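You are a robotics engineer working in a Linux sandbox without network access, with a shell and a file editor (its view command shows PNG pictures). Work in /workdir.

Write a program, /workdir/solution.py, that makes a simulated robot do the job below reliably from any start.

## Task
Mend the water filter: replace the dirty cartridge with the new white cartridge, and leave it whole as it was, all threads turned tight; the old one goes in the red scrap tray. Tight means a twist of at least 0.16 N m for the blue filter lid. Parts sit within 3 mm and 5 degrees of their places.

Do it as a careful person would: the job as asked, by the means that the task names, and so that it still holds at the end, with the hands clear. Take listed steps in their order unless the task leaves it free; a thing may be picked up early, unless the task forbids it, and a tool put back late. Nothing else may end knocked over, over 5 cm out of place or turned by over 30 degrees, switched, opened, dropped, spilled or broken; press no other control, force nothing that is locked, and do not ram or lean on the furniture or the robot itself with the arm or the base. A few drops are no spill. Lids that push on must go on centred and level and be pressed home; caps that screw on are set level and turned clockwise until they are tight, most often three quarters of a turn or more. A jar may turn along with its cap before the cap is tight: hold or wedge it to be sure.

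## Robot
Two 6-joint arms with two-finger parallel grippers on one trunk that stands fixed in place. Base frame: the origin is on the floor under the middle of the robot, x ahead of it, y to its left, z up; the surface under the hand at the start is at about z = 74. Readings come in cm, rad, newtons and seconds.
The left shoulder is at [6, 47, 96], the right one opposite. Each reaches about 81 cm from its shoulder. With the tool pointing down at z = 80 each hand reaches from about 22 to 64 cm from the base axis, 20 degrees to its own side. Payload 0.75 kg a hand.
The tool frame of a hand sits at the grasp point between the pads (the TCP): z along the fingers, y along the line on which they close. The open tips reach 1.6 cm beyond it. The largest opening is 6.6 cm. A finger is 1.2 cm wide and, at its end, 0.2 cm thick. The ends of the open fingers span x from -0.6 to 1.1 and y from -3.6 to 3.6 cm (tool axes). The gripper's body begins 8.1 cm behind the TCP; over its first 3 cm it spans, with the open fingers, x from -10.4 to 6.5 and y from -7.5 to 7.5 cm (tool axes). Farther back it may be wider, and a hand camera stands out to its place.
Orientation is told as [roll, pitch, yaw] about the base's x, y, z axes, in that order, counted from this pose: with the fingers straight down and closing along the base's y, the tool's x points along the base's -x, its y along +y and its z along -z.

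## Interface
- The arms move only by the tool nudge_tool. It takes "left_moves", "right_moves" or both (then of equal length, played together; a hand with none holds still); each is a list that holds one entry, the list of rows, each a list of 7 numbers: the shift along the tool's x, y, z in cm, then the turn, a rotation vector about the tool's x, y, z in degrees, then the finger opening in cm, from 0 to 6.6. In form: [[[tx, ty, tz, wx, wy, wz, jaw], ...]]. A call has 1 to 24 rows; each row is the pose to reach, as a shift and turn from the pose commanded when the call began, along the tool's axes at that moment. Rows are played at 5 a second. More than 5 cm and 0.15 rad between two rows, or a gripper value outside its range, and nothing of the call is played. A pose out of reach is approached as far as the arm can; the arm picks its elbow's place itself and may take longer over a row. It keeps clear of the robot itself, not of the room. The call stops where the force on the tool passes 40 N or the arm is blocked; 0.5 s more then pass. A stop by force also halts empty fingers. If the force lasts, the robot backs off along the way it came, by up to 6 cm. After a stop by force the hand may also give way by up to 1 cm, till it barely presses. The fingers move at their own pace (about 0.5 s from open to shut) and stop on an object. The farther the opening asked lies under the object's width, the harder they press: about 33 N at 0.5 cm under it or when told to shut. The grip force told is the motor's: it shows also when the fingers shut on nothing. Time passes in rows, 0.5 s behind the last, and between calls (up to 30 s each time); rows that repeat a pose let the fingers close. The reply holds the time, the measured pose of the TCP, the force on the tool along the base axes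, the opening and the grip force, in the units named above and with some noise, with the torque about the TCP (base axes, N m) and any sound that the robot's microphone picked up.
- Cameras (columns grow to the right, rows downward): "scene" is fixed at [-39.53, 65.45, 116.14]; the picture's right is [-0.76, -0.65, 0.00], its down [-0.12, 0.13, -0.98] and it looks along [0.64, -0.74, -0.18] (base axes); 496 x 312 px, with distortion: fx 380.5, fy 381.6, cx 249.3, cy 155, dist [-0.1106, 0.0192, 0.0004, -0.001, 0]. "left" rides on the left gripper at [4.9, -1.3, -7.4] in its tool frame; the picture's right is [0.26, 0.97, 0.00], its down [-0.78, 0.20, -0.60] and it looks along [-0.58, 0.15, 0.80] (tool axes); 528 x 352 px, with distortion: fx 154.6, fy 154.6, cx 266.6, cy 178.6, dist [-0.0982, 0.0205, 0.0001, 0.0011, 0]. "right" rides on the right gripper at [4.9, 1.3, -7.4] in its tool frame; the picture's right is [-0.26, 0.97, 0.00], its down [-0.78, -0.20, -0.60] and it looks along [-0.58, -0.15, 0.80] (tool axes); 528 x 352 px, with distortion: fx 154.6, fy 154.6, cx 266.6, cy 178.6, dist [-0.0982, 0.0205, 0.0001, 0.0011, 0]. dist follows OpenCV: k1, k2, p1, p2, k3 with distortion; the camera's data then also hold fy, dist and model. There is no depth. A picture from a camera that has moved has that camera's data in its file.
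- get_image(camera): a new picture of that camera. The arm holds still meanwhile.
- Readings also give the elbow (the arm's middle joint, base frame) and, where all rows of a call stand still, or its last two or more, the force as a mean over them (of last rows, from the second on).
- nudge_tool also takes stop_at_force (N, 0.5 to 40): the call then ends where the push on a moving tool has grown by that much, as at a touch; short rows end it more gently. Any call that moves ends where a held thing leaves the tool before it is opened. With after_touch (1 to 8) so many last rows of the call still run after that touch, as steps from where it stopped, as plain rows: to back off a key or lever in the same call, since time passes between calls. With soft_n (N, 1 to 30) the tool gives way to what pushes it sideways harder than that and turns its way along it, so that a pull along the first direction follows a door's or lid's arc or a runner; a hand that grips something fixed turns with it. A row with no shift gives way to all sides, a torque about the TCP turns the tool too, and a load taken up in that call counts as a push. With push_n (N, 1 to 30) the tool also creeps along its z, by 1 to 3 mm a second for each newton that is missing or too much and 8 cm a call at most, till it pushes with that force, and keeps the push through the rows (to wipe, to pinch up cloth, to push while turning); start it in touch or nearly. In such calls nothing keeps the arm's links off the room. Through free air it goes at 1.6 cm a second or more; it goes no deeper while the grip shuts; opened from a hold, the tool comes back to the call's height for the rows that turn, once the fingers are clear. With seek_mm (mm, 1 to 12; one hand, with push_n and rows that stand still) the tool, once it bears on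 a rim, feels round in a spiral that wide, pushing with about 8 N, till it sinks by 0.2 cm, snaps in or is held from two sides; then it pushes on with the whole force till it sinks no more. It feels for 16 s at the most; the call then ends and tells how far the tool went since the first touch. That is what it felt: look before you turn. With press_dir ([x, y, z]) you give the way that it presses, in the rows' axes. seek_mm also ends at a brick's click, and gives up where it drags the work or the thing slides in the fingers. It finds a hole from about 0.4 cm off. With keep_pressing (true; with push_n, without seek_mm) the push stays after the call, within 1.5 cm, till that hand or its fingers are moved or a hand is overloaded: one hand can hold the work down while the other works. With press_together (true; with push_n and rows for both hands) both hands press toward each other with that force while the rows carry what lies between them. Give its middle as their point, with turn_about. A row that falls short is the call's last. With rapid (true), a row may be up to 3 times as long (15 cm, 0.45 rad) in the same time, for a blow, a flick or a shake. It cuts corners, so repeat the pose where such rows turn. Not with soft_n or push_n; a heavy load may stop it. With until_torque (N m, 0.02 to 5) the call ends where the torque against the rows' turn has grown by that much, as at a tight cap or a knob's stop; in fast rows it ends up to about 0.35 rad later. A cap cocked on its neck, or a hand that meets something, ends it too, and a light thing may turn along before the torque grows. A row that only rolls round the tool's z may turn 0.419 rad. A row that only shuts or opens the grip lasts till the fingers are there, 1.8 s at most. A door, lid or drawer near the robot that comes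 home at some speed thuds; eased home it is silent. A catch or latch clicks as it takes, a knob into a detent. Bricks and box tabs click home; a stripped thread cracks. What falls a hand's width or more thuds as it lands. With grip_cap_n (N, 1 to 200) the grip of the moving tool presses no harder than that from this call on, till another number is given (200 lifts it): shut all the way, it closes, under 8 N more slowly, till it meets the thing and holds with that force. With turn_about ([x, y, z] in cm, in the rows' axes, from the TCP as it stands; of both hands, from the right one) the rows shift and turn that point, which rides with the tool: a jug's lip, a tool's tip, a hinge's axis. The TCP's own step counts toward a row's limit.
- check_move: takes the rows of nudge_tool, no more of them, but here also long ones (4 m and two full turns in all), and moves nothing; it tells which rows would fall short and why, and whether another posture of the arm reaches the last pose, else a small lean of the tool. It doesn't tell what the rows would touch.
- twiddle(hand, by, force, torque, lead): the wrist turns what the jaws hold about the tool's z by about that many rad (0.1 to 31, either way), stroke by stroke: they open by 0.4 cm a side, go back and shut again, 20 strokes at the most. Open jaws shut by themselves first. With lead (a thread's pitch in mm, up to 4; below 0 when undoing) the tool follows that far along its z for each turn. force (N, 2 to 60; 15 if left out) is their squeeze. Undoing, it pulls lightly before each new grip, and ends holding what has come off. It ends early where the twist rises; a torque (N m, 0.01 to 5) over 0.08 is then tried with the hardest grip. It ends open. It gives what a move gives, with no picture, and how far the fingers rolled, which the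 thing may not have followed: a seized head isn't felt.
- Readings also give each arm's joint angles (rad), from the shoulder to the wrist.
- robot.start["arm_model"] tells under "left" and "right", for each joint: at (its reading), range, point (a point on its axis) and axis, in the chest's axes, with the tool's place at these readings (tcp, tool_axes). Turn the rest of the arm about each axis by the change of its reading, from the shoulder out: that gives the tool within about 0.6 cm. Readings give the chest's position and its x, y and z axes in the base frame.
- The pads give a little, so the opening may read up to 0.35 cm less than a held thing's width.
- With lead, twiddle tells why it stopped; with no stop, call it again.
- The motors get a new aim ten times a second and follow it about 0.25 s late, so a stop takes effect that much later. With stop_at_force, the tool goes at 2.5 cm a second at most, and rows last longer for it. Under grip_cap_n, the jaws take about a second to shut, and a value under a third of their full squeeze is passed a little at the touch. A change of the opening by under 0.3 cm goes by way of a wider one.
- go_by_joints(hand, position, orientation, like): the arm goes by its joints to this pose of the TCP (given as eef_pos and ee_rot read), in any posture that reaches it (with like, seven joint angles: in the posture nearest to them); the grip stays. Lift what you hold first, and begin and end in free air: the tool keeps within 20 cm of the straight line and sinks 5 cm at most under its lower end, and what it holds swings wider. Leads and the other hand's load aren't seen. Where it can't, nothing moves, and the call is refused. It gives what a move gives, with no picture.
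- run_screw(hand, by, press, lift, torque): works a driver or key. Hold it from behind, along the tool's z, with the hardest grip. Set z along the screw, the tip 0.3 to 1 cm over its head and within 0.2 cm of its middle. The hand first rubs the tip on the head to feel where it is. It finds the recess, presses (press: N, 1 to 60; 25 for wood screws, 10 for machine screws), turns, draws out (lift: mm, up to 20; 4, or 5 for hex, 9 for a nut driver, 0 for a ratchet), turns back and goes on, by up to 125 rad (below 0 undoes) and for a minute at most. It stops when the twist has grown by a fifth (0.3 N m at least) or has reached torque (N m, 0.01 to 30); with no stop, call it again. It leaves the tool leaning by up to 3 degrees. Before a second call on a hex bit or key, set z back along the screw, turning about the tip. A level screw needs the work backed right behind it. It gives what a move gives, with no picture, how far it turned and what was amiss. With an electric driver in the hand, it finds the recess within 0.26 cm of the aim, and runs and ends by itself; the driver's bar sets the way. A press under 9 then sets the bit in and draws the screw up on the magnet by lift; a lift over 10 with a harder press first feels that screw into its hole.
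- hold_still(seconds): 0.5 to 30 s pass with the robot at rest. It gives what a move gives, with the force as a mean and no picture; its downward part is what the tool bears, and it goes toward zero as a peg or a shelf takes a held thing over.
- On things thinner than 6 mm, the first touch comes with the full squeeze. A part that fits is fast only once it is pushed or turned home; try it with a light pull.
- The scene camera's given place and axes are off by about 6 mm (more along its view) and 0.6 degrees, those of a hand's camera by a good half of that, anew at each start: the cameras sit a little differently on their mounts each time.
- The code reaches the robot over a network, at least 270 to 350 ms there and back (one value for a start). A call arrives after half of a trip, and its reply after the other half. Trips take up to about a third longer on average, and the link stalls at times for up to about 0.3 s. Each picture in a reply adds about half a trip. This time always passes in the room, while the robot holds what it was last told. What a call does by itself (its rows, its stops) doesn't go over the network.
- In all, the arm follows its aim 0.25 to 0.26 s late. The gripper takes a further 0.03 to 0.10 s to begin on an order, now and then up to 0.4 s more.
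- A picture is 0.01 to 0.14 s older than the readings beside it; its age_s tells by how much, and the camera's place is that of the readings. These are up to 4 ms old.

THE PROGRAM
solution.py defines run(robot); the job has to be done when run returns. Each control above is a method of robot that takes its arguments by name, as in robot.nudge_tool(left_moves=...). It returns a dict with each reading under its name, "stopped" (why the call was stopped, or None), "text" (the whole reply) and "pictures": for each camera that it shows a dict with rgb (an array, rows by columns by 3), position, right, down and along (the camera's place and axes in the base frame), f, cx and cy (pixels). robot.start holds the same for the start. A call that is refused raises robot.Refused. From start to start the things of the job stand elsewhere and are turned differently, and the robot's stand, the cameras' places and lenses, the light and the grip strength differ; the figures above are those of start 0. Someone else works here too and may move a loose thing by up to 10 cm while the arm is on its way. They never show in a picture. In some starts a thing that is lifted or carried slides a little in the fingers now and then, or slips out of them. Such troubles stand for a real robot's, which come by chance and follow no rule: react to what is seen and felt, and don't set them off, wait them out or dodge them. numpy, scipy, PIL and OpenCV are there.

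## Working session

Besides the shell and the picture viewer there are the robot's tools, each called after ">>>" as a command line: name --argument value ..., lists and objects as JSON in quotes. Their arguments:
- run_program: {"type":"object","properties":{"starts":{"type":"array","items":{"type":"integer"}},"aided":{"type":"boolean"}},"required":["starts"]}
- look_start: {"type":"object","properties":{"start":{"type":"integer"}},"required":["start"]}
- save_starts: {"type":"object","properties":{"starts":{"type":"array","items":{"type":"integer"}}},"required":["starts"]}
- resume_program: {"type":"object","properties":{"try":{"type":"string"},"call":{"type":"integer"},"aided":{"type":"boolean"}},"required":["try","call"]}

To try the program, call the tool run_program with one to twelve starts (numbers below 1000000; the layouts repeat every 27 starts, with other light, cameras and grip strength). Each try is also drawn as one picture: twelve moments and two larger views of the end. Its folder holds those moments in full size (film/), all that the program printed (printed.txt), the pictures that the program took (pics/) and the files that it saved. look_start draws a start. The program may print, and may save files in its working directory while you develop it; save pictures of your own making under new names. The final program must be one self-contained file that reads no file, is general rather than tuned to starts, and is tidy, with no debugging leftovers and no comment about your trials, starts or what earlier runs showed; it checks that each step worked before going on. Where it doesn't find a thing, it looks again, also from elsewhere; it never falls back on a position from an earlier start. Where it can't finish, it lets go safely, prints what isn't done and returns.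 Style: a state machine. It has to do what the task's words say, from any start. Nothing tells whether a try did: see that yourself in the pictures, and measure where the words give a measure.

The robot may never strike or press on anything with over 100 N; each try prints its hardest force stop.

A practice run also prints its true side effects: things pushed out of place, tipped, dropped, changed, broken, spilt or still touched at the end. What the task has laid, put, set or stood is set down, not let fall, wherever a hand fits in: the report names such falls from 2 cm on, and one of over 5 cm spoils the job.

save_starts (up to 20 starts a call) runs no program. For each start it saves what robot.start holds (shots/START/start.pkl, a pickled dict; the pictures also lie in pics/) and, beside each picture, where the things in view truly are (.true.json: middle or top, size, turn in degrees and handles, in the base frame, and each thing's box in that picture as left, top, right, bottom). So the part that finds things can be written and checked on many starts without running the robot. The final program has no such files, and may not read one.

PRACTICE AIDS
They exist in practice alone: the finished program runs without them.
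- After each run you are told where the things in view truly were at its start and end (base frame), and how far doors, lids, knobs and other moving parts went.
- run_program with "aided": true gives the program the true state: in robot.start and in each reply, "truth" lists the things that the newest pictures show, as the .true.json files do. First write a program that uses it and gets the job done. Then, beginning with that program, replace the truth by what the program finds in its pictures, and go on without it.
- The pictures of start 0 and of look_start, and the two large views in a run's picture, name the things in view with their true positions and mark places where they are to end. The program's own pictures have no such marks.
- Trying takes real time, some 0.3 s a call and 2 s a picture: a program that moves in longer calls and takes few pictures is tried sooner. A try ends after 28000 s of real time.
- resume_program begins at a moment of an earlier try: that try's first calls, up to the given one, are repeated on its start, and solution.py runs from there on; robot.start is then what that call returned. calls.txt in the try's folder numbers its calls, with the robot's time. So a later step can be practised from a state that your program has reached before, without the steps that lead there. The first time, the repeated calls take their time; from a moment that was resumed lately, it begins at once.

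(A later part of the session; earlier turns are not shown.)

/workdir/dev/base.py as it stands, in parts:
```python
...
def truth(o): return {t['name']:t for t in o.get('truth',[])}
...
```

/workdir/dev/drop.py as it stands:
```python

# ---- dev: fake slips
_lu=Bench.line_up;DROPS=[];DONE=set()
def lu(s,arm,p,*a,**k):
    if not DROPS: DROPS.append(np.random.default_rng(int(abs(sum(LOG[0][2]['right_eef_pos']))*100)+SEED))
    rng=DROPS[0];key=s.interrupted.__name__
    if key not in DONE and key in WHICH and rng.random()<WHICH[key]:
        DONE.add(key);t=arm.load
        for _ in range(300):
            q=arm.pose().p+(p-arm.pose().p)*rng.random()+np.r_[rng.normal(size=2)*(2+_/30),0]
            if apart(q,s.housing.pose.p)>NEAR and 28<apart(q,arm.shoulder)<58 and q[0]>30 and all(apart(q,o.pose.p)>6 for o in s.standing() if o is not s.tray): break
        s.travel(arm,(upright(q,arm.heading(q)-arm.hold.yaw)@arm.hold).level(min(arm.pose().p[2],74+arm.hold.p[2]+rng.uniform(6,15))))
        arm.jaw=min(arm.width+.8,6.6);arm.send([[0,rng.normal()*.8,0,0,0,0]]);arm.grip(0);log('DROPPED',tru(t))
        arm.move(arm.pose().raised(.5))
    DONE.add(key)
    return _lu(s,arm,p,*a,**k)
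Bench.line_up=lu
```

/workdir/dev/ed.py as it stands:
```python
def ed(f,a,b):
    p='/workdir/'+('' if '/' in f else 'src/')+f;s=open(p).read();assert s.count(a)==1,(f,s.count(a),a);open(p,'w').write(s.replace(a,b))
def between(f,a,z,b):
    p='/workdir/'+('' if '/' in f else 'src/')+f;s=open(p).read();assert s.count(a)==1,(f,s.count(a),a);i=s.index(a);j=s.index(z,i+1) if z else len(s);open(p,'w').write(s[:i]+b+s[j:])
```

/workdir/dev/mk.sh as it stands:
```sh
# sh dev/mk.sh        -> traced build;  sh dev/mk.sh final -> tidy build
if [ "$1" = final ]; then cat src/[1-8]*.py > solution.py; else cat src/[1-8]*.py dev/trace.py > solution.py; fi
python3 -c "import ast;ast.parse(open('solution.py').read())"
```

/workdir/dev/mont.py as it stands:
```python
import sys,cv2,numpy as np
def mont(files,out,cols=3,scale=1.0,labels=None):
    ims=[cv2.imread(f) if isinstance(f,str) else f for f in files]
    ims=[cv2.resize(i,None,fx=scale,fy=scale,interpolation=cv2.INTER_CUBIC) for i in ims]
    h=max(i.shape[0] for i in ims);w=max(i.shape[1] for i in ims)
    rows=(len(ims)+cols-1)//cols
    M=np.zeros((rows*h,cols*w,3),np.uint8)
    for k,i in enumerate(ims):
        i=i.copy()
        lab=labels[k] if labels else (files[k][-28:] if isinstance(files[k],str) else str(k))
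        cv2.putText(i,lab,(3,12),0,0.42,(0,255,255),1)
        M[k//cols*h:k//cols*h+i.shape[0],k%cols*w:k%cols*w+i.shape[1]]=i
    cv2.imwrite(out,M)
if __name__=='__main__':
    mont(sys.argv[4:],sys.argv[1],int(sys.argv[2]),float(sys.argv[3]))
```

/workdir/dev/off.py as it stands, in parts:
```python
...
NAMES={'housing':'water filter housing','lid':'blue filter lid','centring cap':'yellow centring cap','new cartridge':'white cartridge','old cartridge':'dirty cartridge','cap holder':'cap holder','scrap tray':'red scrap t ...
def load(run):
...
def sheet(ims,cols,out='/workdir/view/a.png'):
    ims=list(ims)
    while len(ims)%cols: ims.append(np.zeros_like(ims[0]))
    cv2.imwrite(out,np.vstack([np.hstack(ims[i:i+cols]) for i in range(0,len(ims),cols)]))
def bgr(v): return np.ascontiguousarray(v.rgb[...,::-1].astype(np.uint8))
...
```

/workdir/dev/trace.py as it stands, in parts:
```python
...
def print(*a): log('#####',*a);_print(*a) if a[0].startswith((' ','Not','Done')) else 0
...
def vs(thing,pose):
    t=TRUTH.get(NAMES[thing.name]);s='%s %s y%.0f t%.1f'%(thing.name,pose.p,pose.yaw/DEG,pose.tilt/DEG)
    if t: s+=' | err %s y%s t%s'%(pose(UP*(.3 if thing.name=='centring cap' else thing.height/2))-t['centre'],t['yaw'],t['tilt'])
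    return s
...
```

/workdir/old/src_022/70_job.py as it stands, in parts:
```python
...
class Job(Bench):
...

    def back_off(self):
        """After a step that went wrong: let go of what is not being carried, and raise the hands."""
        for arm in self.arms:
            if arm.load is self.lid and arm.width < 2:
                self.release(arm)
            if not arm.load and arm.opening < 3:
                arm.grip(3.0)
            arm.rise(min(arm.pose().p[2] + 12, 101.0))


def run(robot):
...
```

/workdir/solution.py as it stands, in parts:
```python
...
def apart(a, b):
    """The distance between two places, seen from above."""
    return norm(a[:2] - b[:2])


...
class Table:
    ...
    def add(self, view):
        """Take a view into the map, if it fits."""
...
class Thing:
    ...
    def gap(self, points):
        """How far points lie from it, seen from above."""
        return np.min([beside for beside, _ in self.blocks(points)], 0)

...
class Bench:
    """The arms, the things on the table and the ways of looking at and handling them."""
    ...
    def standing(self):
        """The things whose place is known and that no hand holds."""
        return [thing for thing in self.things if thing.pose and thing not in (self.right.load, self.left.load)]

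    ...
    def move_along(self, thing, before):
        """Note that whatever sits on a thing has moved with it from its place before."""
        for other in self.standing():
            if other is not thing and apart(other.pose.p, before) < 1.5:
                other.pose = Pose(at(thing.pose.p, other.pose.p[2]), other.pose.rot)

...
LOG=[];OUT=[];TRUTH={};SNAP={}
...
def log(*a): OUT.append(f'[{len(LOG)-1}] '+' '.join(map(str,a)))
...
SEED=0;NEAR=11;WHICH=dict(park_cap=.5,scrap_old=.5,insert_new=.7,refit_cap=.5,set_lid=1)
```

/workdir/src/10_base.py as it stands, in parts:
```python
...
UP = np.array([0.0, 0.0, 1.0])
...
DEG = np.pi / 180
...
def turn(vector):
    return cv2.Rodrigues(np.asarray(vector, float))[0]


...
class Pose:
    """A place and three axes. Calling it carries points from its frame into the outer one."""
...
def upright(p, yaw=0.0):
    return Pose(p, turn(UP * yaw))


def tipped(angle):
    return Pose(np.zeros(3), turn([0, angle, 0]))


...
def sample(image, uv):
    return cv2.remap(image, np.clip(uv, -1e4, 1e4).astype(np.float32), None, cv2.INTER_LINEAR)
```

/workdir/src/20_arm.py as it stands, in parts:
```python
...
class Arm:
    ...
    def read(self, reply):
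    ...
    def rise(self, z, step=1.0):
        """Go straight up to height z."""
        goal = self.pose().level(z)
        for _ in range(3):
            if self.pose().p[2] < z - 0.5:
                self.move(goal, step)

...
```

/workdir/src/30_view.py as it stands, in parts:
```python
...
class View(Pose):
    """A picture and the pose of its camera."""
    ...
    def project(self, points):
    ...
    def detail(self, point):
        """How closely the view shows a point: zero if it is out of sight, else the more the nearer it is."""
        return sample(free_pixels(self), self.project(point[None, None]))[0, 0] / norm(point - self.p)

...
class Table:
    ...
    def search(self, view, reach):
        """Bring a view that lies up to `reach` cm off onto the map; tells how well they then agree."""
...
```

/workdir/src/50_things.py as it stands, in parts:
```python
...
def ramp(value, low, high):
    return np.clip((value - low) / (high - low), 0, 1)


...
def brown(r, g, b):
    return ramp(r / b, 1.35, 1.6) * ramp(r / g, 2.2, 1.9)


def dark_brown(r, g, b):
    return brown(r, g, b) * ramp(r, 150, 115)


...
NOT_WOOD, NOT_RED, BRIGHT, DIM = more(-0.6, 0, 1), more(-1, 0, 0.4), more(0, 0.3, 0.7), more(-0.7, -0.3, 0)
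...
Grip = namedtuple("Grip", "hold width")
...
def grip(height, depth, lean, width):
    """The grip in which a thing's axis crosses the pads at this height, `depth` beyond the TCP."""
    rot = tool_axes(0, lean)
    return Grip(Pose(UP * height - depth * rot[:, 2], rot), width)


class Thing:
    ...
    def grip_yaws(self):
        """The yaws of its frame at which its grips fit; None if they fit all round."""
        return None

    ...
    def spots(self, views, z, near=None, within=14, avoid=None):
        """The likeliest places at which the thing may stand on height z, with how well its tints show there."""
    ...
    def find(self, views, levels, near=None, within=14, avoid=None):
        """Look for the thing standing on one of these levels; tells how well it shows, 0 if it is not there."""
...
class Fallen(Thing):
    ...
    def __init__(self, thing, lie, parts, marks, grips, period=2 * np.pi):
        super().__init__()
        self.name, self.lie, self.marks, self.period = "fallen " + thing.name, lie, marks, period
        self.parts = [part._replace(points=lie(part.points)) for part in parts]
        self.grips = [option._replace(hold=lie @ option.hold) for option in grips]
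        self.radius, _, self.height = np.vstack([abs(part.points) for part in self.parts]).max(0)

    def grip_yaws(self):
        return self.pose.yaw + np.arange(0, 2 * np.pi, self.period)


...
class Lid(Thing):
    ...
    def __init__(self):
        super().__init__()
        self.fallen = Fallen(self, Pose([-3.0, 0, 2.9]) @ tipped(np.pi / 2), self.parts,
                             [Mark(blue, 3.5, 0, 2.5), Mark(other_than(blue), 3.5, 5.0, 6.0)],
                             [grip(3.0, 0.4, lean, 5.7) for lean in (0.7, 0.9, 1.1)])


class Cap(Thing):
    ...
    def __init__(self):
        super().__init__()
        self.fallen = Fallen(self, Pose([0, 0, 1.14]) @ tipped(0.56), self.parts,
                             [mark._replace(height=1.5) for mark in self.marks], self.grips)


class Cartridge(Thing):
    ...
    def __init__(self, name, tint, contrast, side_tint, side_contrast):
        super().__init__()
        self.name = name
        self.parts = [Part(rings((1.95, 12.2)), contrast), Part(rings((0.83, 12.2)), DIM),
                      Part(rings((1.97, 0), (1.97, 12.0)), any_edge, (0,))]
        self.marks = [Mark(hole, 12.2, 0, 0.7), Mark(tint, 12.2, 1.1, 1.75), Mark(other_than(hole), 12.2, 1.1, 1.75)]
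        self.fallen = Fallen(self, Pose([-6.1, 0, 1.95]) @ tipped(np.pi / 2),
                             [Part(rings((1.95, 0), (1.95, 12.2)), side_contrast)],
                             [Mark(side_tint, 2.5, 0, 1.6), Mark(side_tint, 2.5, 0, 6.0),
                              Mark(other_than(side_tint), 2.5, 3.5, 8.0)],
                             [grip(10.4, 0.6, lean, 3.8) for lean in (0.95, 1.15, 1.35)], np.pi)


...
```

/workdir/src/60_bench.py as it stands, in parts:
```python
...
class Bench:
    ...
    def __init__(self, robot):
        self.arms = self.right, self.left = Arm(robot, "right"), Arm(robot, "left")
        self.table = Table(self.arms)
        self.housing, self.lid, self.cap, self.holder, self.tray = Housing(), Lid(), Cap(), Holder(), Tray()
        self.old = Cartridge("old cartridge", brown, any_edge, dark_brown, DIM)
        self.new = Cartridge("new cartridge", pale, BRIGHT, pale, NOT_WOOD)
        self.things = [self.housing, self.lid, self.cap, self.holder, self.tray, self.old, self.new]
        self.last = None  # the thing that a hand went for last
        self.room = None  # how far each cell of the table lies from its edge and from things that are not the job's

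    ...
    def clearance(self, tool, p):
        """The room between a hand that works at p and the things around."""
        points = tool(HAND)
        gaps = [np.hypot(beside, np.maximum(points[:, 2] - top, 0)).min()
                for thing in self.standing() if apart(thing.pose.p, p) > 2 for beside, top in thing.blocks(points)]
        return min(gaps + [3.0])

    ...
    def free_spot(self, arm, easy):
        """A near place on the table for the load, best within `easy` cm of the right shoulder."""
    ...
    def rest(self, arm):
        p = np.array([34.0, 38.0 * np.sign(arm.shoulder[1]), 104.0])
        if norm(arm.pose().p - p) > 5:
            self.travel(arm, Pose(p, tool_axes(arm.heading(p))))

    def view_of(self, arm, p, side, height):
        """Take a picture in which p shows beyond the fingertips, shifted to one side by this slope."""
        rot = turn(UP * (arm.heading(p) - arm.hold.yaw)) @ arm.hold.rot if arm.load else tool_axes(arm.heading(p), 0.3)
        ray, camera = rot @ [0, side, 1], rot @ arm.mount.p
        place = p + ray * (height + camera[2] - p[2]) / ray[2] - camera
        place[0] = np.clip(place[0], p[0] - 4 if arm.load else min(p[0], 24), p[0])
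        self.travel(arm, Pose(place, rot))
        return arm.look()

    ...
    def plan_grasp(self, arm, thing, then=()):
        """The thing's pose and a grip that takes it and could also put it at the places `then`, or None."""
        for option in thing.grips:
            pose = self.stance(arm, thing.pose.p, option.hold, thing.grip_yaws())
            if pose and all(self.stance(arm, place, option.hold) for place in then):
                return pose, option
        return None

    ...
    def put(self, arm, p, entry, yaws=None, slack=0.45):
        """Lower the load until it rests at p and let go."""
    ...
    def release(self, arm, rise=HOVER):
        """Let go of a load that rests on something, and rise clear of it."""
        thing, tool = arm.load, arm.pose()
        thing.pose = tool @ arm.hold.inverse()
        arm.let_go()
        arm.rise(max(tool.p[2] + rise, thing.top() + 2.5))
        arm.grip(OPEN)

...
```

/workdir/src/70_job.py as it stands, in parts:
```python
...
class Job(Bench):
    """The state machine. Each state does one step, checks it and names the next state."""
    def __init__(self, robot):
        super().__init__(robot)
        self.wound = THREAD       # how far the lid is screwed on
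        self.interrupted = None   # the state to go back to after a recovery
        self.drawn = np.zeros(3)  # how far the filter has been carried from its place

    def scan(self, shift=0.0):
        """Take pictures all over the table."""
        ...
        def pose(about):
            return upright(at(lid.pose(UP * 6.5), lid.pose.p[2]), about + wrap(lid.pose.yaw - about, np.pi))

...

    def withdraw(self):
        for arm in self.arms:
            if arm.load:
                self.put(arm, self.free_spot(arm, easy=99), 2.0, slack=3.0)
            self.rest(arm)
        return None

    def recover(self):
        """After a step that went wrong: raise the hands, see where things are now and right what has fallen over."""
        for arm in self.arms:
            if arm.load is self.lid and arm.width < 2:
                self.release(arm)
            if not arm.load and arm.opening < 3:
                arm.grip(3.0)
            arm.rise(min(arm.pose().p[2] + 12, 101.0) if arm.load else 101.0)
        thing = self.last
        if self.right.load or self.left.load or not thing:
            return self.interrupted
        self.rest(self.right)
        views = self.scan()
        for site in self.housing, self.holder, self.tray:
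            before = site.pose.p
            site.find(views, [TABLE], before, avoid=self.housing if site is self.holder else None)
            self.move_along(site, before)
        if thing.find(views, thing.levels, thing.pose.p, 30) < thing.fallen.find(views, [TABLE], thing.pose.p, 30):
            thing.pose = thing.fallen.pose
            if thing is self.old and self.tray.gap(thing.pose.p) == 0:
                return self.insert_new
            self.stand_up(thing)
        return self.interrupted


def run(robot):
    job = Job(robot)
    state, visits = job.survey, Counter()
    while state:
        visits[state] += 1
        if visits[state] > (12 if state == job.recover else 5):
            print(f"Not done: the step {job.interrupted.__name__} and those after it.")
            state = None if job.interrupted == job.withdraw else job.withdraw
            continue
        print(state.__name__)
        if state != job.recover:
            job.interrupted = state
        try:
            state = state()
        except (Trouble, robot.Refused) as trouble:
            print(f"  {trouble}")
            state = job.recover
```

>>> run_program --starts '[55,57,60,62,65]' --aided true

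```text
start 55: the program ran to its end; ended at 903 s after 493 calls; force stops 0; side effects: none; picture: runs/023_start55/film.png
truly, at the start (base frame, cm): water filter housing middle [46.2, -13.2, 80.5], turned -119.0 degrees; white cartridge middle [49.3, 3.9, 80.1], turned -66.0 degrees; blue filter lid middle [46.2, -13.2, 89.7], turned -119.0 degrees; dirty cartridge middle [46.2, -13.2, 83.7], turned -119.0 degrees; scrap tray top [39.0, -32.0, 74.4], turned -90.0 degrees; cap holder middle [30.0, 2.0, 75.1], turned -90.0 degrees; red scrap tray middle [39.0, -32.0, 75.5], turned -90.0 degrees; brown pizza box lid flap middle [40.5, 26.2, 74.1], turned to 0.0 degrees (shut 90.0, open 0.0); brown pizza box right lid wing middle [29.2, 37.7, 74.1], turned to 0.0 degrees (shut 90.0, open 0.0); brown pizza box lid middle [40.5, 38.0, 74.1], turned to 0.0 degrees (shut 90.0, open 0.0); leaflet middle [70.2, -39.0, 87.3], turned -88.0 degrees
truly, at the end (base frame, cm): water filter housing middle [46.2, -13.1, 80.5], turned -119.0 degrees; white cartridge middle [49.3, 3.9, 80.1], turned -66.0 degrees; yellow centring cap middle [35.9, -1.1, 75.3], turned -103.0 degrees; blue filter lid middle [33.7, -8.3, 77.8], turned -36.0 degrees; dirty cartridge middle [46.2, -13.1, 83.7], turned -119.0 degrees; scrap tray top [39.0, -32.0, 74.4], turned -90.0 degrees; brown pizza box lid middle [40.5, 38.0, 74.1], turned to 0.0 degrees (shut 90.0, open 0.0); red scrap tray middle [39.0, -32.0, 75.5], turned -90.0 degrees; brown pizza box right lid wing middle [29.2, 37.7, 74.1], turned to 0.0 degrees (shut 90.0, open 0.0); brown pizza box lid flap middle [40.5, 26.2, 74.1], turned to 0.0 degrees (shut 90.0, open 0.0); brown pizza box back wall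 middle [40.5, 50.3, 74.1], turned to -0.0 degrees (shut 90.0, open 0.0); brown pizza box left lid wing middle [51.8, 37.7, 74.1], turned to 0.0 degrees (shut 90.0, open 0.0); brown pizza box left back ear middle [52.8, 50.4, 74.1], turned to 0.0 degrees (shut 90.0, open 0.0); brown pizza box middle [40.5, 63.2, 74.1], turned 180.0 degrees; leaflet middle [70.2, -39.0, 87.3], turned -88.0 degrees; brown pizza box left side middle [52.8, 63.2, 74.1], turned to 0.0 degrees (shut 90.0, open 0.0)
truly, parts that move: brown pizza box lid flap turns from 90 (shut) to 0 (open) degrees: 0 at the start, 0 to 0 on the way, 0 at the end; brown pizza box right lid wing turns from 90 (shut) to 0 (open) degrees: 0 at the start, 0 to 0 on the way, 0 at the end; brown pizza box lid turns from 90 (shut) to 0 (open) degrees: 0 at the start, 0 to 0 on the way, 0 at the end; brown pizza box left lid wing turns from 90 (shut) to 0 (open) degrees: 0 at the start, 0 to 0 on the way, 0 at the end; brown pizza box back wall turns from 90 (shut) to 0 (open) degrees: -0 at the start, -0 to -0 on the way, -0 at the end; brown pizza box left back ear turns from 90 (shut) to 0 (open) degrees: 0 at the start, 0 to 0 on the way, 0 at the end; brown pizza box right back ear turns from 90 (shut) to 0 (open) degrees: 0 at the start, 0 to 0 on the way, 0 at the end; brown pizza box right side turns from 90 (shut) to 0 (open) degrees: 0 at the start, 0 to 0 on the way, 0 at the end
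  the centring cap slipped out of the hand
  the left hand cannot get at the fallen centring cap
  the left hand cannot get at the fallen centring cap
  the left hand cannot get at the fallen centring cap
  the left hand cannot get at the fallen centring cap
  the left hand cannot get at the fallen centring cap
  the left hand cannot get at the fallen centring cap
  the left hand cannot get at the fallen centring cap
  the left hand cannot get at the fallen centring cap
  the left hand cannot get at the fallen centring cap
  the left hand cannot get at the fallen centring cap
  the left hand cannot get at the fallen centring cap
  the left hand cannot get at the fallen centring cap
Not done: the step park_cap and those after it.

start 57: the program ran to its end; ended at 1348 s after 650 calls; force stops 0; side effects: none; picture: runs/023_start57/film.png
truly, at the start (base frame, cm): water filter housing middle [31.3, -19.4, 80.5], turned -99.0 degrees; white cartridge middle [37.4, 2.9, 80.1], turned 154.0 degrees; blue filter lid middle [31.3, -19.4, 89.7], turned -99.0 degrees; dirty cartridge middle [31.3, -19.4, 83.7], turned -99.0 degrees; scrap tray top [39.0, -37.0, 74.4], turned -90.0 degrees; brown pizza box back wall middle [40.5, 45.3, 74.1], turned to -0.0 degrees (shut 90.0, open 0.0); red scrap tray middle [39.0, -37.0, 75.5], turned -90.0 degrees; brown pizza box middle [40.5, 58.2, 74.1], turned 180.0 degrees; brown pizza box right back ear middle [28.2, 45.4, 74.1], turned to 0.0 degrees (shut 90.0, open 0.0); brown pizza box left back ear middle [52.8, 45.4, 74.1], turned to 0.0 degrees (shut 90.0, open 0.0); brown pizza box lid middle [40.5, 33.0, 74.1], turned to 0.0 degrees (shut 90.0, open 0.0); brown pizza box right side middle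 [28.2, 58.2, 74.1], turned to 0.0 degrees (shut 90.0, open 0.0); brown pizza box left side middle [52.8, 58.2, 74.1], turned to 0.0 degrees (shut 90.0, open 0.0); brown pizza box right lid wing middle [29.2, 32.7, 74.1], turned to 0.0 degrees (shut 90.0, open 0.0); brown pizza box left lid wing middle [51.8, 32.7, 74.1], turned to 0.0 degrees (shut 90.0, open 0.0); leaflet middle [70.9, 58.0, 87.3], turned -90.0 degrees
truly, at the end (base frame, cm): water filter housing middle [31.4, -19.4, 80.5], turned -99.0 degrees; white cartridge middle [31.4, -19.3, 83.7], turned 145.0 degrees; yellow centring cap middle [31.3, -19.2, 90.1], turned -143.0 degrees; blue filter lid middle [35.2, -36.5, 77.3], turned -66.0 degrees; dirty cartridge middle [39.8, -39.2, 80.5], turned -126.0 degrees; scrap tray top [39.0, -37.0, 74.4], turned -90.0 degrees; red scrap tray middle [39.0, -37.0, 75.5], turned -90.0 degrees; brown pizza box right lid wing middle [29.2, 32.7, 74.1], turned to 0.0 degrees (shut 90.0, open 0.0); brown pizza box right back ear middle [28.2, 45.4, 74.1], turned to 0.0 degrees (shut 90.0, open 0.0); brown pizza box lid middle [40.5, 33.0, 74.1], turned to 0.0 degrees (shut 90.0, open 0.0); brown pizza box back wall middle [40.5, 45.3, 74.1], turned to -0.0 degrees (shut 90.0, open 0.0); brown pizza box lid flap middle [40.5, 21.2, 74.1], turned to 0.0 degrees (shut 90.0, open 0.0); brown pizza box left lid wing middle [51.8, 32.7, 74.1], turned to 0.0 degrees (shut 90.0, open 0.0); brown pizza box left back ear middle [52.8, 45.4, 74.1], turned to 0.0 degrees (shut 90.0, open 0.0); brown pizza box middle [40.5, 58.2, 74.1], turned 180.0 degrees; leaflet middle [66.4, -44.8, 87.3], turned -93.0 degrees
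truly, parts that move: brown pizza box back wall turns from 90 (shut) to 0 (open) degrees: -0 at the start, -0 to -0 on the way, -0 at the end; brown pizza box right back ear turns from 90 (shut) to 0 (open) degrees: 0 at the start, 0 to 0 on the way, 0 at the end; brown pizza box left back ear turns from 90 (shut) to 0 (open) degrees: 0 at the start, 0 to 0 on the way, 0 at the end; brown pizza box lid turns from 90 (shut) to 0 (open) degrees: 0 at the start, 0 to 0 on the way, 0 at the end; brown pizza box right side turns from 90 (shut) to 0 (open) degrees: 0 at the start, 0 to 0 on the way, 0 at the end; brown pizza box left side turns from 90 (shut) to 0 (open) degrees: 0 at the start, 0 to 0 on the way, 0 at the end; brown pizza box right lid wing turns from 90 (shut) to 0 (open) degrees: 0 at the start, 0 to 0 on the way, 0 at the end; brown pizza box left lid wing turns from 90 (shut) to 0 (open) degrees: 0 at the start, 0 to 0 on the way, 0 at the end
  the old cartridge slipped out of the hand
  the lid slipped out of the hand
  the left hand cannot get at the fallen lid
  the left hand cannot get at the fallen lid
  the left hand cannot get at the fallen lid
  the left hand cannot get at the fallen lid
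  the left hand cannot get at the fallen lid
  the left hand cannot get at the fallen lid
  the left hand cannot get at the fallen lid
  the left hand cannot get at the fallen lid
  the left hand cannot get at the fallen lid
  the left hand cannot get at the fallen lid
  the left hand cannot get at the fallen lid
Not done: the step set_lid and those after it.

start 60: the program ran to its end; ended at 1375 s after 734 calls; force stops 0; side effects: none; picture: runs/023_start60/film.png
truly, at the start (base frame, cm): water filter housing middle [37.1, -12.3, 80.5], turned -66.0 degrees; white cartridge middle [57.4, 9.9, 80.1], turned -120.0 degrees; blue filter lid middle [37.1, -12.3, 89.7], turned -66.0 degrees; dirty cartridge middle [37.1, -12.3, 83.7], turned -66.0 degrees; scrap tray top [44.0, -32.0, 74.4], turned -90.0 degrees; cap holder middle [35.0, 2.0, 75.1], turned -90.0 degrees; red scrap tray middle [44.0, -32.0, 75.5], turned -90.0 degrees; brown pizza box lid flap middle [45.5, 26.2, 74.1], turned to 0.0 degrees (shut 90.0, open 0.0)
truly, at the end (base frame, cm): water filter housing middle [37.1, -12.2, 80.5], turned -66.0 degrees; white cartridge middle [37.2, -12.2, 83.7], turned -56.0 degrees; yellow centring cap middle [37.1, -12.1, 90.1], turned -85.0 degrees; blue filter lid middle [29.4, -18.9, 77.0], turned -108.0 degrees; dirty cartridge middle [44.2, -31.9, 80.5], turned -93.0 degrees; scrap tray top [44.0, -32.0, 74.4], turned -90.0 degrees; brown pizza box right lid wing middle [34.2, 37.7, 74.1], turned to 0.0 degrees (shut 90.0, open 0.0); red scrap tray middle [44.0, -32.0, 75.5], turned -90.0 degrees; brown pizza box lid middle [45.5, 38.0, 74.1], turned to 0.0 degrees (shut 90.0, open 0.0); brown pizza box lid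 flap middle [45.5, 26.2, 74.1], turned to 0.0 degrees (shut 90.0, open 0.0); brown pizza box back wall middle [45.5, 50.3, 74.1], turned to -0.0 degrees (shut 90.0, open 0.0); brown pizza box left lid wing middle [56.8, 37.7, 74.1], turned to 0.0 degrees (shut 90.0, open 0.0); brown pizza box left back ear middle [57.8, 50.4, 74.1], turned to 0.0 degrees (shut 90.0, open 0.0); brown pizza box middle [45.5, 63.2, 74.1], turned 180.0 degrees; leaflet middle [72.0, -39.5, 87.3], turned -87.0 degrees
truly, parts that move: brown pizza box lid flap turns from 90 (shut) to 0 (open) degrees: 0 at the start, 0 to 0 on the way, 0 at the end; brown pizza box right lid wing turns from 90 (shut) to 0 (open) degrees: 0 at the start, 0 to 0 on the way, 0 at the end; brown pizza box lid turns from 90 (shut) to 0 (open) degrees: 0 at the start, 0 to 0 on the way, 0 at the end; brown pizza box left lid wing turns from 90 (shut) to 0 (open) degrees: 0 at the start, 0 to 0 on the way, 0 at the end; brown pizza box back wall turns from 90 (shut) to 0 (open) degrees: -0 at the start, -0 to -0 on the way, -0 at the end; brown pizza box left back ear turns from 90 (shut) to 0 (open) degrees: 0 at the start, 0 to 0 on the way, 0 at the end; brown pizza box right back ear turns from 90 (shut) to 0 (open) degrees: 0 at the start, 0 to 0 on the way, 0 at the end; brown pizza box right side turns from 90 (shut) to 0 (open) degrees: 0 at the start, 0 to 0 on the way, 0 at the end
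  the new cartridge slipped out of the hand
  the centring cap slipped out of the hand
  the lid slipped out of the hand
  the left hand cannot get at the fallen lid
  the left hand cannot get at the fallen lid
  the left hand cannot get at the fallen lid
  the left hand cannot get at the fallen lid
  the left hand cannot get at the fallen lid
  the left hand cannot get at the fallen lid
  the left hand cannot get at the fallen lid
  the left hand cannot get at the fallen lid
  the left hand cannot get at the fallen lid
  the left hand cannot get at the fallen lid
Not done: the step set_lid and those after it.

start 62: the program ran to its end; ended at 726 s after 381 calls; force stops 0; side effects: wf old was dropped, not set down; picture: runs/023_start62/film.png
truly, at the start (base frame, cm): water filter housing middle [39.2, -18.1, 80.5], turned -113.0 degrees; white cartridge middle [49.7, 1.7, 80.1], turned -162.0 degrees; blue filter lid middle [39.2, -18.1, 89.7], turned -113.0 degrees; dirty cartridge middle [39.2, -18.1, 83.7], turned -113.0 degrees; scrap tray top [44.0, -37.0, 74.4], turned -90.0 degrees; cap holder middle [35.0, -3.0, 75.1], turned -90.0 degrees; red scrap tray middle [44.0, -37.0, 75.5], turned -90.0 degrees; brown pizza box lid flap middle [45.5, 21.2, 74.1], turned to 0.0 degrees (shut 90.0, open 0.0); brown pizza box right lid wing middle [34.2, 32.7, 74.1], turned to 0.0 degrees (shut 90.0, open 0.0)
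truly, at the end (base frame, cm): water filter housing middle [39.3, -18.1, 80.5], turned -113.0 degrees; white cartridge middle [49.7, 1.7, 80.1], turned -162.0 degrees; yellow centring cap middle [35.0, -3.0, 76.6], turned -76.0 degrees; blue filter lid middle [53.9, -17.6, 77.8], turned -25.0 degrees; dirty cartridge middle [47.6, -21.8, 75.9], turned -11.0 degrees; scrap tray top [44.0, -37.0, 74.4], turned -90.0 degrees; brown pizza box right lid wing middle [34.2, 32.7, 74.1], turned to 0.0 degrees (shut 90.0, open 0.0); brown pizza box right back ear middle [33.2, 45.4, 74.1], turned to 0.0 degrees (shut 90.0, open 0.0); red scrap tray middle [44.0, -37.0, 75.5], turned -90.0 degrees; brown pizza box lid middle [45.5, 33.0, 74.1], turned to 0.0 degrees (shut 90.0, open 0.0); brown pizza box lid flap middle [45.5, 21.2, 74.1], turned to 0.0 degrees (shut 90.0, open 0.0); brown pizza box left lid wing middle [56.8, 32.7, 74.1], turned to 0.0 degrees (shut 90.0, open 0.0); brown pizza box left back ear middle [57.8, 45.4, 74.1], turned to 0.0 degrees (shut 90.0, open 0.0); leaflet middle [72.0, -44.9, 87.3], turned -88.0 degrees
truly, parts that move: brown pizza box lid flap turns from 90 (shut) to 0 (open) degrees: 0 at the start, 0 to 0 on the way, 0 at the end; brown pizza box right lid wing turns from 90 (shut) to 0 (open) degrees: 0 at the start, 0 to 0 on the way, 0 at the end; brown pizza box lid turns from 90 (shut) to 0 (open) degrees: 0 at the start, 0 to 0 on the way, 0 at the end; brown pizza box left lid wing turns from 90 (shut) to 0 (open) degrees: 0 at the start, 0 to 0 on the way, 0 at the end; brown pizza box back wall turns from 90 (shut) to 0 (open) degrees: -0 at the start, -0 to -0 on the way, -0 at the end; brown pizza box right back ear turns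 from 90 (shut) to 0 (open) degrees: 0 at the start, 0 to 0 on the way, 0 at the end; brown pizza box left back ear turns from 90 (shut) to 0 (open) degrees: 0 at the start, 0 to 0 on the way, 0 at the end; brown pizza box right side turns from 90 (shut) to 0 (open) degrees: 0 at the start, 0 to 0 on the way, 0 at the end
  the old cartridge slipped out of the hand
  the old cartridge is not to be seen
  the old cartridge is not to be seen
  the old cartridge is not to be seen
  the old cartridge is not to be seen
Not done: the step scrap_old and those after it.

start 65: the program ran to its end; ended at 814 s after 424 calls; force stops 0; side effects: wf old was dropped, not set down; picture: runs/023_start65/film.png
truly, at the start (base frame, cm): water filter housing middle [42.9, -9.7, 80.5], turned -81.0 degrees; white cartridge middle [47.8, 4.6, 80.1], turned -99.0 degrees; blue filter lid middle [42.9, -9.7, 89.7], turned -81.0 degrees; dirty cartridge middle [42.9, -9.7, 83.7], turned -81.0 degrees; scrap tray top [39.0, -32.0, 74.4], turned -90.0 degrees; cap holder middle [30.0, 2.0, 75.1], turned -90.0 degrees; red scrap tray middle [39.0, -32.0, 75.5], turned -90.0 degrees; brown pizza box lid flap middle [40.5, 26.2, 74.1], turned to 0.0 degrees (shut 90.0, open 0.0); leaflet middle [62.9, -39.1, 87.3], turned -89.0 degrees; brown pizza box right lid wing middle [29.2, 37.7, 74.1], turned to 0.0 degrees (shut 90.0, open 0.0); brown pizza box lid middle [40.5, 38.0, 74.1], turned to 0.0 degrees (shut 90.0, open 0.0)
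truly, at the end (base frame, cm): water filter housing middle [43.5, -9.9, 80.5], turned -78.0 degrees; white cartridge middle [47.8, 4.6, 80.1], turned -99.0 degrees; yellow centring cap middle [30.1, 2.0, 76.6], turned -76.0 degrees; blue filter lid middle [30.0, -12.3, 77.8], turned 9.0 degrees; dirty cartridge middle [35.4, -20.0, 75.9], turned -178.0 degrees; scrap tray top [39.0, -32.1, 74.4], turned -89.0 degrees; red scrap tray middle [39.0, -32.1, 75.5], turned -89.0 degrees; brown pizza box right lid wing middle [29.2, 37.7, 74.1], turned to 0.0 degrees (shut 90.0, open 0.0); brown pizza box lid middle [40.5, 38.0, 74.1], turned to 0.0 degrees (shut 90.0, open 0.0); brown pizza box lid flap middle [40.5, 26.2, 74.1], turned to 0.0 degrees (shut 90.0, open 0.0); brown pizza box left lid wing middle [51.8, 37.7, 74.1], turned to 0.0 degrees (shut 90.0, open 0.0); leaflet middle [62.9, -39.1, 87.3], turned -89.0 degrees
truly, parts that move: brown pizza box lid flap turns from 90 (shut) to 0 (open) degrees: 0 at the start, 0 to 0 on the way, 0 at the end; brown pizza box right lid wing turns from 90 (shut) to 0 (open) degrees: 0 at the start, 0 to 0 on the way, 0 at the end; brown pizza box lid turns from 90 (shut) to 0 (open) degrees: 0 at the start, 0 to 0 on the way, 0 at the end; brown pizza box left lid wing turns from 90 (shut) to 0 (open) degrees: 0 at the start, 0 to 0 on the way, 0 at the end; brown pizza box back wall turns from 90 (shut) to 0 (open) degrees: -0 at the start, -0 to -0 on the way, -0 at the end; brown pizza box left back ear turns from 90 (shut) to 0 (open) degrees: 0 at the start, 0 to 0 on the way, 0 at the end; brown pizza box right back ear turns from 90 (shut) to 0 (open) degrees: 0 at the start, 0 to 0 on the way, 0 at the end;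 brown pizza box right side turns from 90 (shut) to 0 (open) degrees: 0 at the start, 0 to 0 on the way, 0 at the end
  the centring cap slipped out of the hand
  the old cartridge slipped out of the hand
  the old cartridge is not to be seen
  the old cartridge is not to be seen
  the old cartridge is not to be seen
  the old cartridge is not to be seen
Not done: the step scrap_old and those after it.
```

```bash
cd /workdir && for r in runs/023*; do echo "== $r"; python3 - $r <<'E'
import sys,re
L=open(sys.argv[1]+'/dev.txt').read().split('\n');n=0
for l in L:
    if 'DROPPED' in l: n=5
    if n and re.search('DROPPED|find (fallen|old|new|lid|centring)|seize|check_hold',l):
        n-=1;print(re.sub(' +',' ',l).replace(' cartridge','').replace('centring ','')[:140])
        if 'NOT FOUND' in l and 'fallen' in l: n=0
E
done; python3 - <<'E'
exec(open('/workdir/dev/off.py').read())
import re
ims=[]
for run,name in (('023_start55','centring cap'),('023_start57','lid'),('023_start60','lid'),('023_start62','old cartridge'),('023_start65','old cartridge')):
    L,J,V=load(run);vs=list(V.values())[-30:];c=np.array(vs[-1].truth[NAMES[name]]['centre'])
    v=max(vs,key=lambda v:v.detail(c)*(abs(v.project(c)-v.centre)<[200,120]).all());u=np.rint(v.project(c)).astype(int)
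    ims.append(cv2.warpAffine(bgr(v),np.float32([[1.6,0,150-1.6*u[0]],[0,1.6,150-1.6*u[1]]]),(300,300)))
sheet(ims,5)
E
```

```text
== runs/023_start55
[140] DROPPED cen[35.9, -1.1, 75.3] y-103.0 t28
[174] find cap [35.46 -0.58 74.9 ] y-5 t0.0 | err [-0.44 0.52 -0.1 ] y-103.0 t28 [0.39, 0.36, 0.38]
[174] find fallen cap [35.6 -0.66 74. ] y163 t0.0 | err [-0.3 0.44 0.08] y-103.0 t28 [0.73, 0.73, 0.73]
[203] find cap [35.46 -0.55 74.9 ] y-4 t0.0 | err [-0.44 0.55 -0.1 ] y-103.0 t28 [0.38, 0.39, 0.4]
[203] find fallen cap [35.6 -0.67 74. ] y153 t0.0 | err [-0.3 0.43 0.08] y-103.0 t28 [0.74, 0.78]
== runs/023_start57
[164] DROPPED old[37.2, -36.7, 80.5] y-129.0 t0
[196] find old [ 37.51 -36.94 74. ] y-3 t0.0 | err [ 0.31 -0.24 -0.4 ] y-129.0 t0 [0.22, 0.81]
[196] find fallen old NOT FOUND [0.19, 0.16, 0.19]
[316] DROPPED lid[35.2, -36.5, 77.3] y-66.0 t90
[350] find lid NOT FOUND [0.12, 0.12, 0.12]
[350] find fallen lid [ 34.54 -37.13 74. ] y24 t0.0 | err [-0.66 -0.63 -0.38] y-66.0 t90 [0.53, 0.54, 0.53]
[380] find lid NOT FOUND [0.17, 0.18, 0.17]
[380] find fallen lid [ 34.57 -37.14 74. ] y23 t0.0 | err [-0.63 -0.64 -0.38] y-66.0 t90 [0.56, 0.56, 0.55]
== runs/023_start60
[216] DROPPED new[53.8, 3.8, 75.9] y-144.0 t90
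[248] find new NOT FOUND [0.11, 0.11, 0.11]
[248] find fallen new [53.59 3.94 74. ] y126 t0.0 | err [-0.21 0.14 0.05] y-144.0 t90 [0.96]
[252] find fallen new [53.42 3.82 74. ] y125 t0.0 | err [-0.38 0.02 0.05] y-144.0 t90 [1.0]
[261] seize n9 l [50.79 7.59 76.18] y125 l35.8 Fz4 Tz-0.12 j3.72 hold [ 4.6 -0.02 2.22] fal[53.8, 3.8, 75.9] y-144.0 t90
[340] DROPPED cen[45.7, -20.4, 75.2] y-80.0 t0
[374] find cap [ 45.36 -20.24 74.9 ] y2 t0.0 | err [-0.34 0.16 -0. ] y-80.0 t0 [0.74, 0.75, 0.75]
[374] find fallen cap [ 45.39 -20.15 74. ] y-117 t0.0 | err [-0.31 0.25 0.18] y-80.0 t0 [0.68, 0.67, 0.68]
[377] find cap [ 45.37 -20.21 74.9 ] y1 t0.0 | err [-0.33 0.19 -0. ] y-80.0 t0 [0.89]
[387] seize n10 r [ 45.23 -20.39 76.98] y54 l6.8 Fz-0 Tz0.00 j1.24 hold [-0.08 -0.09 2.1 ] cen[45.5, -20.4, 75.2] y-80.0 t1
[439] DROPPED lid[29.4, -18.9, 77.0] y-108.0 t90
[473] find lid NOT FOUND [0.19, 0.2, 0.19]
[473] find fallen lid [ 28.06 -18.28 74. ] y-19 t0.0 | err [-1.34 0.62 -0.09] y-108.0 t90 [0.73, 0.73, 0.73]
[502] find lid NOT FOUND [0.2, 0.19, 0.2]
[502] find fallen lid [ 28.07 -18.27 74. ] y-19 t0.0 | err [-1.33 0.63 -0.09] y-108.0 t90 [0.73, 0.73, 0.73]
== runs/023_start62
[182] DROPPED old[47.6, -21.8, 75.9] y-11.0 t90
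[216] find old NOT FOUND [0.19, 0.2, 0.19]
[216] find fallen old NOT FOUND [0.23, 0.25, 0.23]
== runs/023_start65
[126] DROPPED cen[31.1, -4.8, 75.2] y-64.0 t0
[160] find cap [31.23 -5.28 74.9 ] y0 t0.0 | err [ 0.13 -0.48 -0. ] y-64.0 t0 [0.3, 0.42, 0.41]
[160] find fallen cap NOT FOUND [0.5, 0.4, 0.5]
[226] DROPPED old[35.4, -20.0, 75.9] y-178.0 t90
[260] find old NOT FOUND [0.17, 0.17, 0.17]
[260] find fallen old NOT FOUND [0.19, 0.17, 0.19]
```

View /workdir/view/a.png

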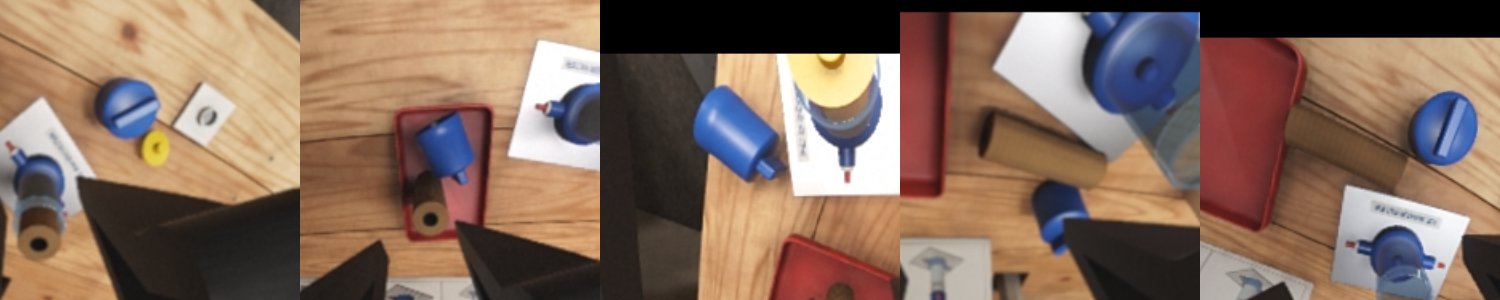

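```bash
cd /workdir && cat > dev/fallen.py <<'E'
exec(open('/workdir/dev/off.py').read())
def state(run,call,n=34):
    L,J,V=load(run);S,room=pickle.load(open(f'/workdir/runs/{run}/snap.pkl','rb'));J.room=room
    for t in J.things: t.pose=Pose(*S[call][0][t.name])
    for a in J.arms: a.load=None;a.read([o for _,_,o,_ in L[:call+1] if 'clock' in o][-1])
    return J,[V[i] for i in V if not isinstance(i,str) and call-n<i<=call]
E
python3 - <<'E'
exec(open('/workdir/dev/fallen.py').read())
for run,call in (('023_start62',216),('023_start65',260)):
    J,vs=state(run,call);t=vs[-1].truth['dirty cartridge'];c=np.array(t['centre']);d=turn(UP*(t['yaw']+90)*DEG)[:,0]
    for v in sorted(vs,key=lambda v:-v.detail(c))[:4]:
        x=np.median(sample(v.smooth,v.project(c+np.linspace(-4,4,9)[:,None]*d)[None])[0],0)+4
        r,g,b=cv2.split(v.smooth+4);w=np.median(v.smooth[(brown(r,g,b)>.9)&(r>70)],0)+4
        print(x,x[1:]/x[:2],'wood',w,w[1:]/w[:2])
# wood over starts
for f in sorted(glob.glob('/workdir/shots/*/start.pkl'))[:27:2]:
    v=View(pickle.load(open(f,'rb'))['pictures']['right']);r,g,b=cv2.split(v.smooth+4);m=(brown(r,g,b)>.5)&(r>70);print(np.percentile(r[m],[10,50]).round(),np.percentile((b/g)[m],[10,50]),end=';')
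E
```

```text
[115.91  83.61  56.17] [0.72 0.67] wood [188.95 141.35  98.74] [0.75 0.7 ]
[115.29  83.73  57.08] [0.73 0.68] wood [194.01 145.61 101.16] [0.75 0.69]
[114.29  82.94  56.77] [0.73 0.68] wood [183.06 134.39  90.99] [0.73 0.68]
[141.88 104.45  69.29] [0.74 0.66] wood [165.73 120.65  83.12] [0.73 0.69]
[113.4   82.79  57.28] [0.73 0.69] wood [155.77 113.7   80.14] [0.73 0.7 ]
[149.24 112.02  77.19] [0.75 0.69] wood [185.12 137.11  96.01] [0.74 0.7 ]
[118.86  85.88  59.4 ] [0.72 0.69] wood [171.11 127.93  90.66] [0.75 0.71]
[137.72 103.97  70.47] [0.75 0.68] wood [139.21  92.11  72.48] [0.66 0.79]
[107. 176.] [0.66 0.71];[143. 186.] [0.68 0.73];[113. 202.] [0.66 0.73];[157. 203.] [0.66 0.72];[136. 180.] [0.69 0.73];[152. 183.] [0.71 0.76];[153. 213.] [0.68 0.72];[105. 191.] [0.66 0.72];[124. 165.] [0.65 0.71];[131. 175.] [0.67 0.72];[105. 172.] [0.62 0.66];[147. 203.] [0.68 0.72];[ 83. 154.] [0.66 0.78];[117. 197.] [0.64 0.72];
```

```bash
cd /workdir && python3 - <<'E'
exec(open('dev/ed.py').read())
T='50_things.py';B='60_bench.py';J='70_job.py'
ed(T,'ramp(r, 150, 115)','ramp(r / cv2.dilate(r * brown(r, g, b) + 1, np.ones((61, 61))), 0.85, 0.75)')
ed(B,'dark_brown, DIM)','dark_brown, any_edge)')
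ed(T,'for mark in self.marks], self.grips)','''for mark in self.marks],
                             [option._replace(hold=upright(0 * UP, spin * DEG) @ option.hold)
                              for spin in (0, 40, -40, 80, -80, 130, -130) for option in self.grips])''')
ed(T,'Pose([0, 0, 1.14]) @ tipped(0.56)','Pose([0, 0, 1.02]) @ tipped(0.49)')
ed(T,'(0.7, 0.9, 1.1)]','(0.7, 0.9, 1.1, 1.3)]')
ed(T,'(0.95, 1.15, 1.35)]','(0.95, 1.15, 1.35, 1.55)]')
ed(T,'''        self.grips = [option._replace(hold=lie @ option.hold) for option in grips]
''','''        self.grips = [Grip(lie @ hold, width) for hold, width in grips if (lie @ hold).tilt > 125 * DEG]
''')
E
python3 - <<'E'
exec(open('/workdir/dev/fallen.py').read())
for run,call,n in (('023_start62',216,'old'),('023_start65',260,'old'),('023_start57',196,'old'),('023_start55',174,'cap'),('023_start65',160,'cap'),('023_start60',473,'lid')):
    J,vs=state(run,call);T=getattr(J,n);t=vs[-1].truth[NAMES[T.name]];F=T.fallen
    print(run,t['centre'],t['yaw'],[(round(float(s),2),p[:2]) for s,p in F.spots(vs,74.,T.pose.p,30)])
    s=F.find(vs,[74.],T.pose.p,30)
    if s:
        T.pose=F.pose;print('  ',s,F.pose.p,F.pose.yaw/DEG,[J.plan_grasp(a,F) is not None for a in J.arms],np.array([J.clearance(upright(F.pose.p,y)@g.hold,F.pose.p) for y in F.grip_yaws() for g in F.grips]))
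E
```

```text
023_start62 [47.6, -21.8, 75.9] -11.0 [(0.7, array([ 48.58, -25.12])), (0.7, array([ 49.58, -20.12])), (0.67, array([ 34.58, -53.45])), (0.65, array([ 35.25, -44.45]))]
   0.376897022127656 [ 48.46 -21.08  74.  ] 78.50221052848252 [False, False] [0. 0. 0. 0. 0. 0. 0. 0.]
023_start65 [35.4, -20.0, 75.9] -178.0 [(0.73, array([ 35.32, -20.61])), (0.68, array([ 34.65, -42.94])), (0.67, array([ 33.99, -48.28])), (0.59, array([ 40.65, -40.28]))]
   0.44296833992688406 [ 35.51 -20.4   74.  ] 91.3678541589275 [True, False] [0.   0.   0.   0.   0.   0.04 0.4  0.68]
023_start57 [37.2, -36.7, 80.5] -129.0 [(0.69, array([ 37.02, -37.59])), (0.66, array([ 35.69, -45.26])), (0.64, array([ 34.02, -49.92])), (0.63, array([ 34.02, -52.26]))]
023_start55 [35.9, -1.1, 75.3] -103.0 [(0.9, array([35.45, -0.77]))]
   0.718730295704598 [35.59 -0.66 74.  ] 153.59387064430533 [True, True] [0.   0.   0.   0.   0.   0.08 0.41 0.76 0.94 0.84 0.2  0.   0.   0.   0.   0.   0.   0.   0.   0.   0.05 0.   0.   0.   0.   0.  ]
023_start65 [31.1, -4.8, 75.2] -64.0 [(0.68, array([31.1 , -4.98]))]
023_start60 [29.4, -18.9, 77.0] -108.0 [(0.97, array([ 28.42, -18.27])), (0.55, array([ 37.09, -14.27])), (0.5, array([ 35.42, -10.27]))]
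   0.7110159653919905 [ 28.06 -18.28  74.  ] -19.256365551977826 [False, False] [0. 0. 0. 0.]
```

```bash
cd /workdir && python3 - <<'E'
exec(open('dev/ed.py').read())
T='50_things.py';B='60_bench.py';J='70_job.py'
ed(B,'dark_brown, any_edge)','dark_brown, DIM)')
between(J,'    def withdraw(self):','        self.rest(self.right)\n        views = self.scan()','''    def withdraw(self):
        if self.right.load or self.left.load:
            self.back_off()
        for arm in self.arms:
            if arm.load:
                self.put(arm, self.free_spot(arm, easy=99), 2.0, slack=3.0)
            self.rest(arm)
        return None

    def recover(self):
        """After a step that went wrong: raise the hands, see where things are now and right what has fallen over."""
        self.back_off()
        thing = self.last
        if self.right.load or self.left.load or not thing:
            return self.step
''')
between(J,'def run(robot):','','''def run(robot):
    job = Job(robot)
    state, visits = job.survey, Counter()
    while state:
        if state != job.recover:
            job.step = state
        visits[state, job.step] += 1
        if visits[state, job.step] > 5:
            print(f"Not done: the step {job.step.__name__} and those after it.")
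            state = None if job.step == job.withdraw else job.withdraw
            continue
        print(state.__name__)
        try:
            state = state()
        except (Trouble, robot.Refused, np.linalg.LinAlgError) as trouble:
            print(f"  {trouble}")
            state = job.recover
''')
ed(J,"self.interrupted = None   # the","self.step = None          # the")
ed(B,'''    def view_of(self''','''    def back_off(self):
        """Let go of what is not being carried, and raise the hands."""
        for arm in self.arms:
            if arm.load is self.housing or (arm.load is self.lid and arm.width < 2):
                self.release(arm)
            if not arm.load and arm.opening < 3:
                arm.grip(3.0)
            arm.rise(min(arm.pose().p[2] + 12, 101.0) if arm.load else 101.0)

    def view_of(self''')
E
sed -i 's/\.interrupted/.step/g' src/*.py dev/drop.py
python3 - <<'E'
exec(open('/workdir/dev/fallen.py').read())
for run,call,n in (('023_start62',216,'old'),('023_start65',260,'old'),('023_start57',196,'old')):
    J,vs=state(run,call);T=getattr(J,n);t=vs[-1].truth[NAMES[T.name]];F=T.fallen
    s=F.find(vs,[74.],T.pose.p,30);print(t['centre'],s,s and (F.pose.p,F.pose.yaw/DEG))
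E
```

```text
[47.6, -21.8, 75.9] 0.0 0.0
[35.4, -20.0, 75.9] 0.4714321689984911 (array([ 35.54, -20.45,  74.  ]), np.float64(91.12519389192983))
[37.2, -36.7, 80.5] 0.0 0.0
```

```bash
cd /workdir && cat > dev/moved.py <<'E'

# ---- dev: fake moves (the belief is shifted)
RNG=[];MOVED=set()
def shove(J,t):
    if not RNG: RNG.append(np.random.default_rng(int(abs(sum(LOG[0][2]['left_eef_pos']))*100)+SEED))
    rng=RNG[0];key=J.step.__name__,t.name
    if key in MOVED or J.step.__name__=='put_back': return
    MOVED.add(key)
    if rng.random()>ODDS: return
    t=min([o for o in J.standing() if apart(o.pose.p,t.pose.p)<1.5],key=lambda o:o.pose.p[2])
    for _ in range(200):
        p=t.pose.p+turn(UP*rng.uniform(0,7))[:,0]*rng.uniform(4,10)
        if p[0]>29 and apart(p,J.right.shoulder)<max(57,apart(t.pose.p,J.right.shoulder)) and all(o.gap(p)>t.radius+1 for o in J.standing() if apart(o.pose.p,t.pose.p)>1.5):
            b=t.pose.p;t.pose=upright(p,t.pose.yaw+rng.normal()*.3);J.move_along(t,b);log('SHOVED',t.name,p-b);return
_tk=Bench.take;_ls=Bench.locate_site
def tk(s,arm,t,*a,**k): shove(s,t) if not isinstance(t,Fallen) else 0;return _tk(s,arm,t,*a,**k)
def ls(s,arm,t,*a,**k): shove(s,t);return _ls(s,arm,t,*a,**k)
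Bench.take=tk;Bench.locate_site=ls
E
sh dev/mk.sh; cat dev/moved.py >> solution.py; echo "SEED=0;ODDS=.6" >> solution.py
```

```text
(no output)
```

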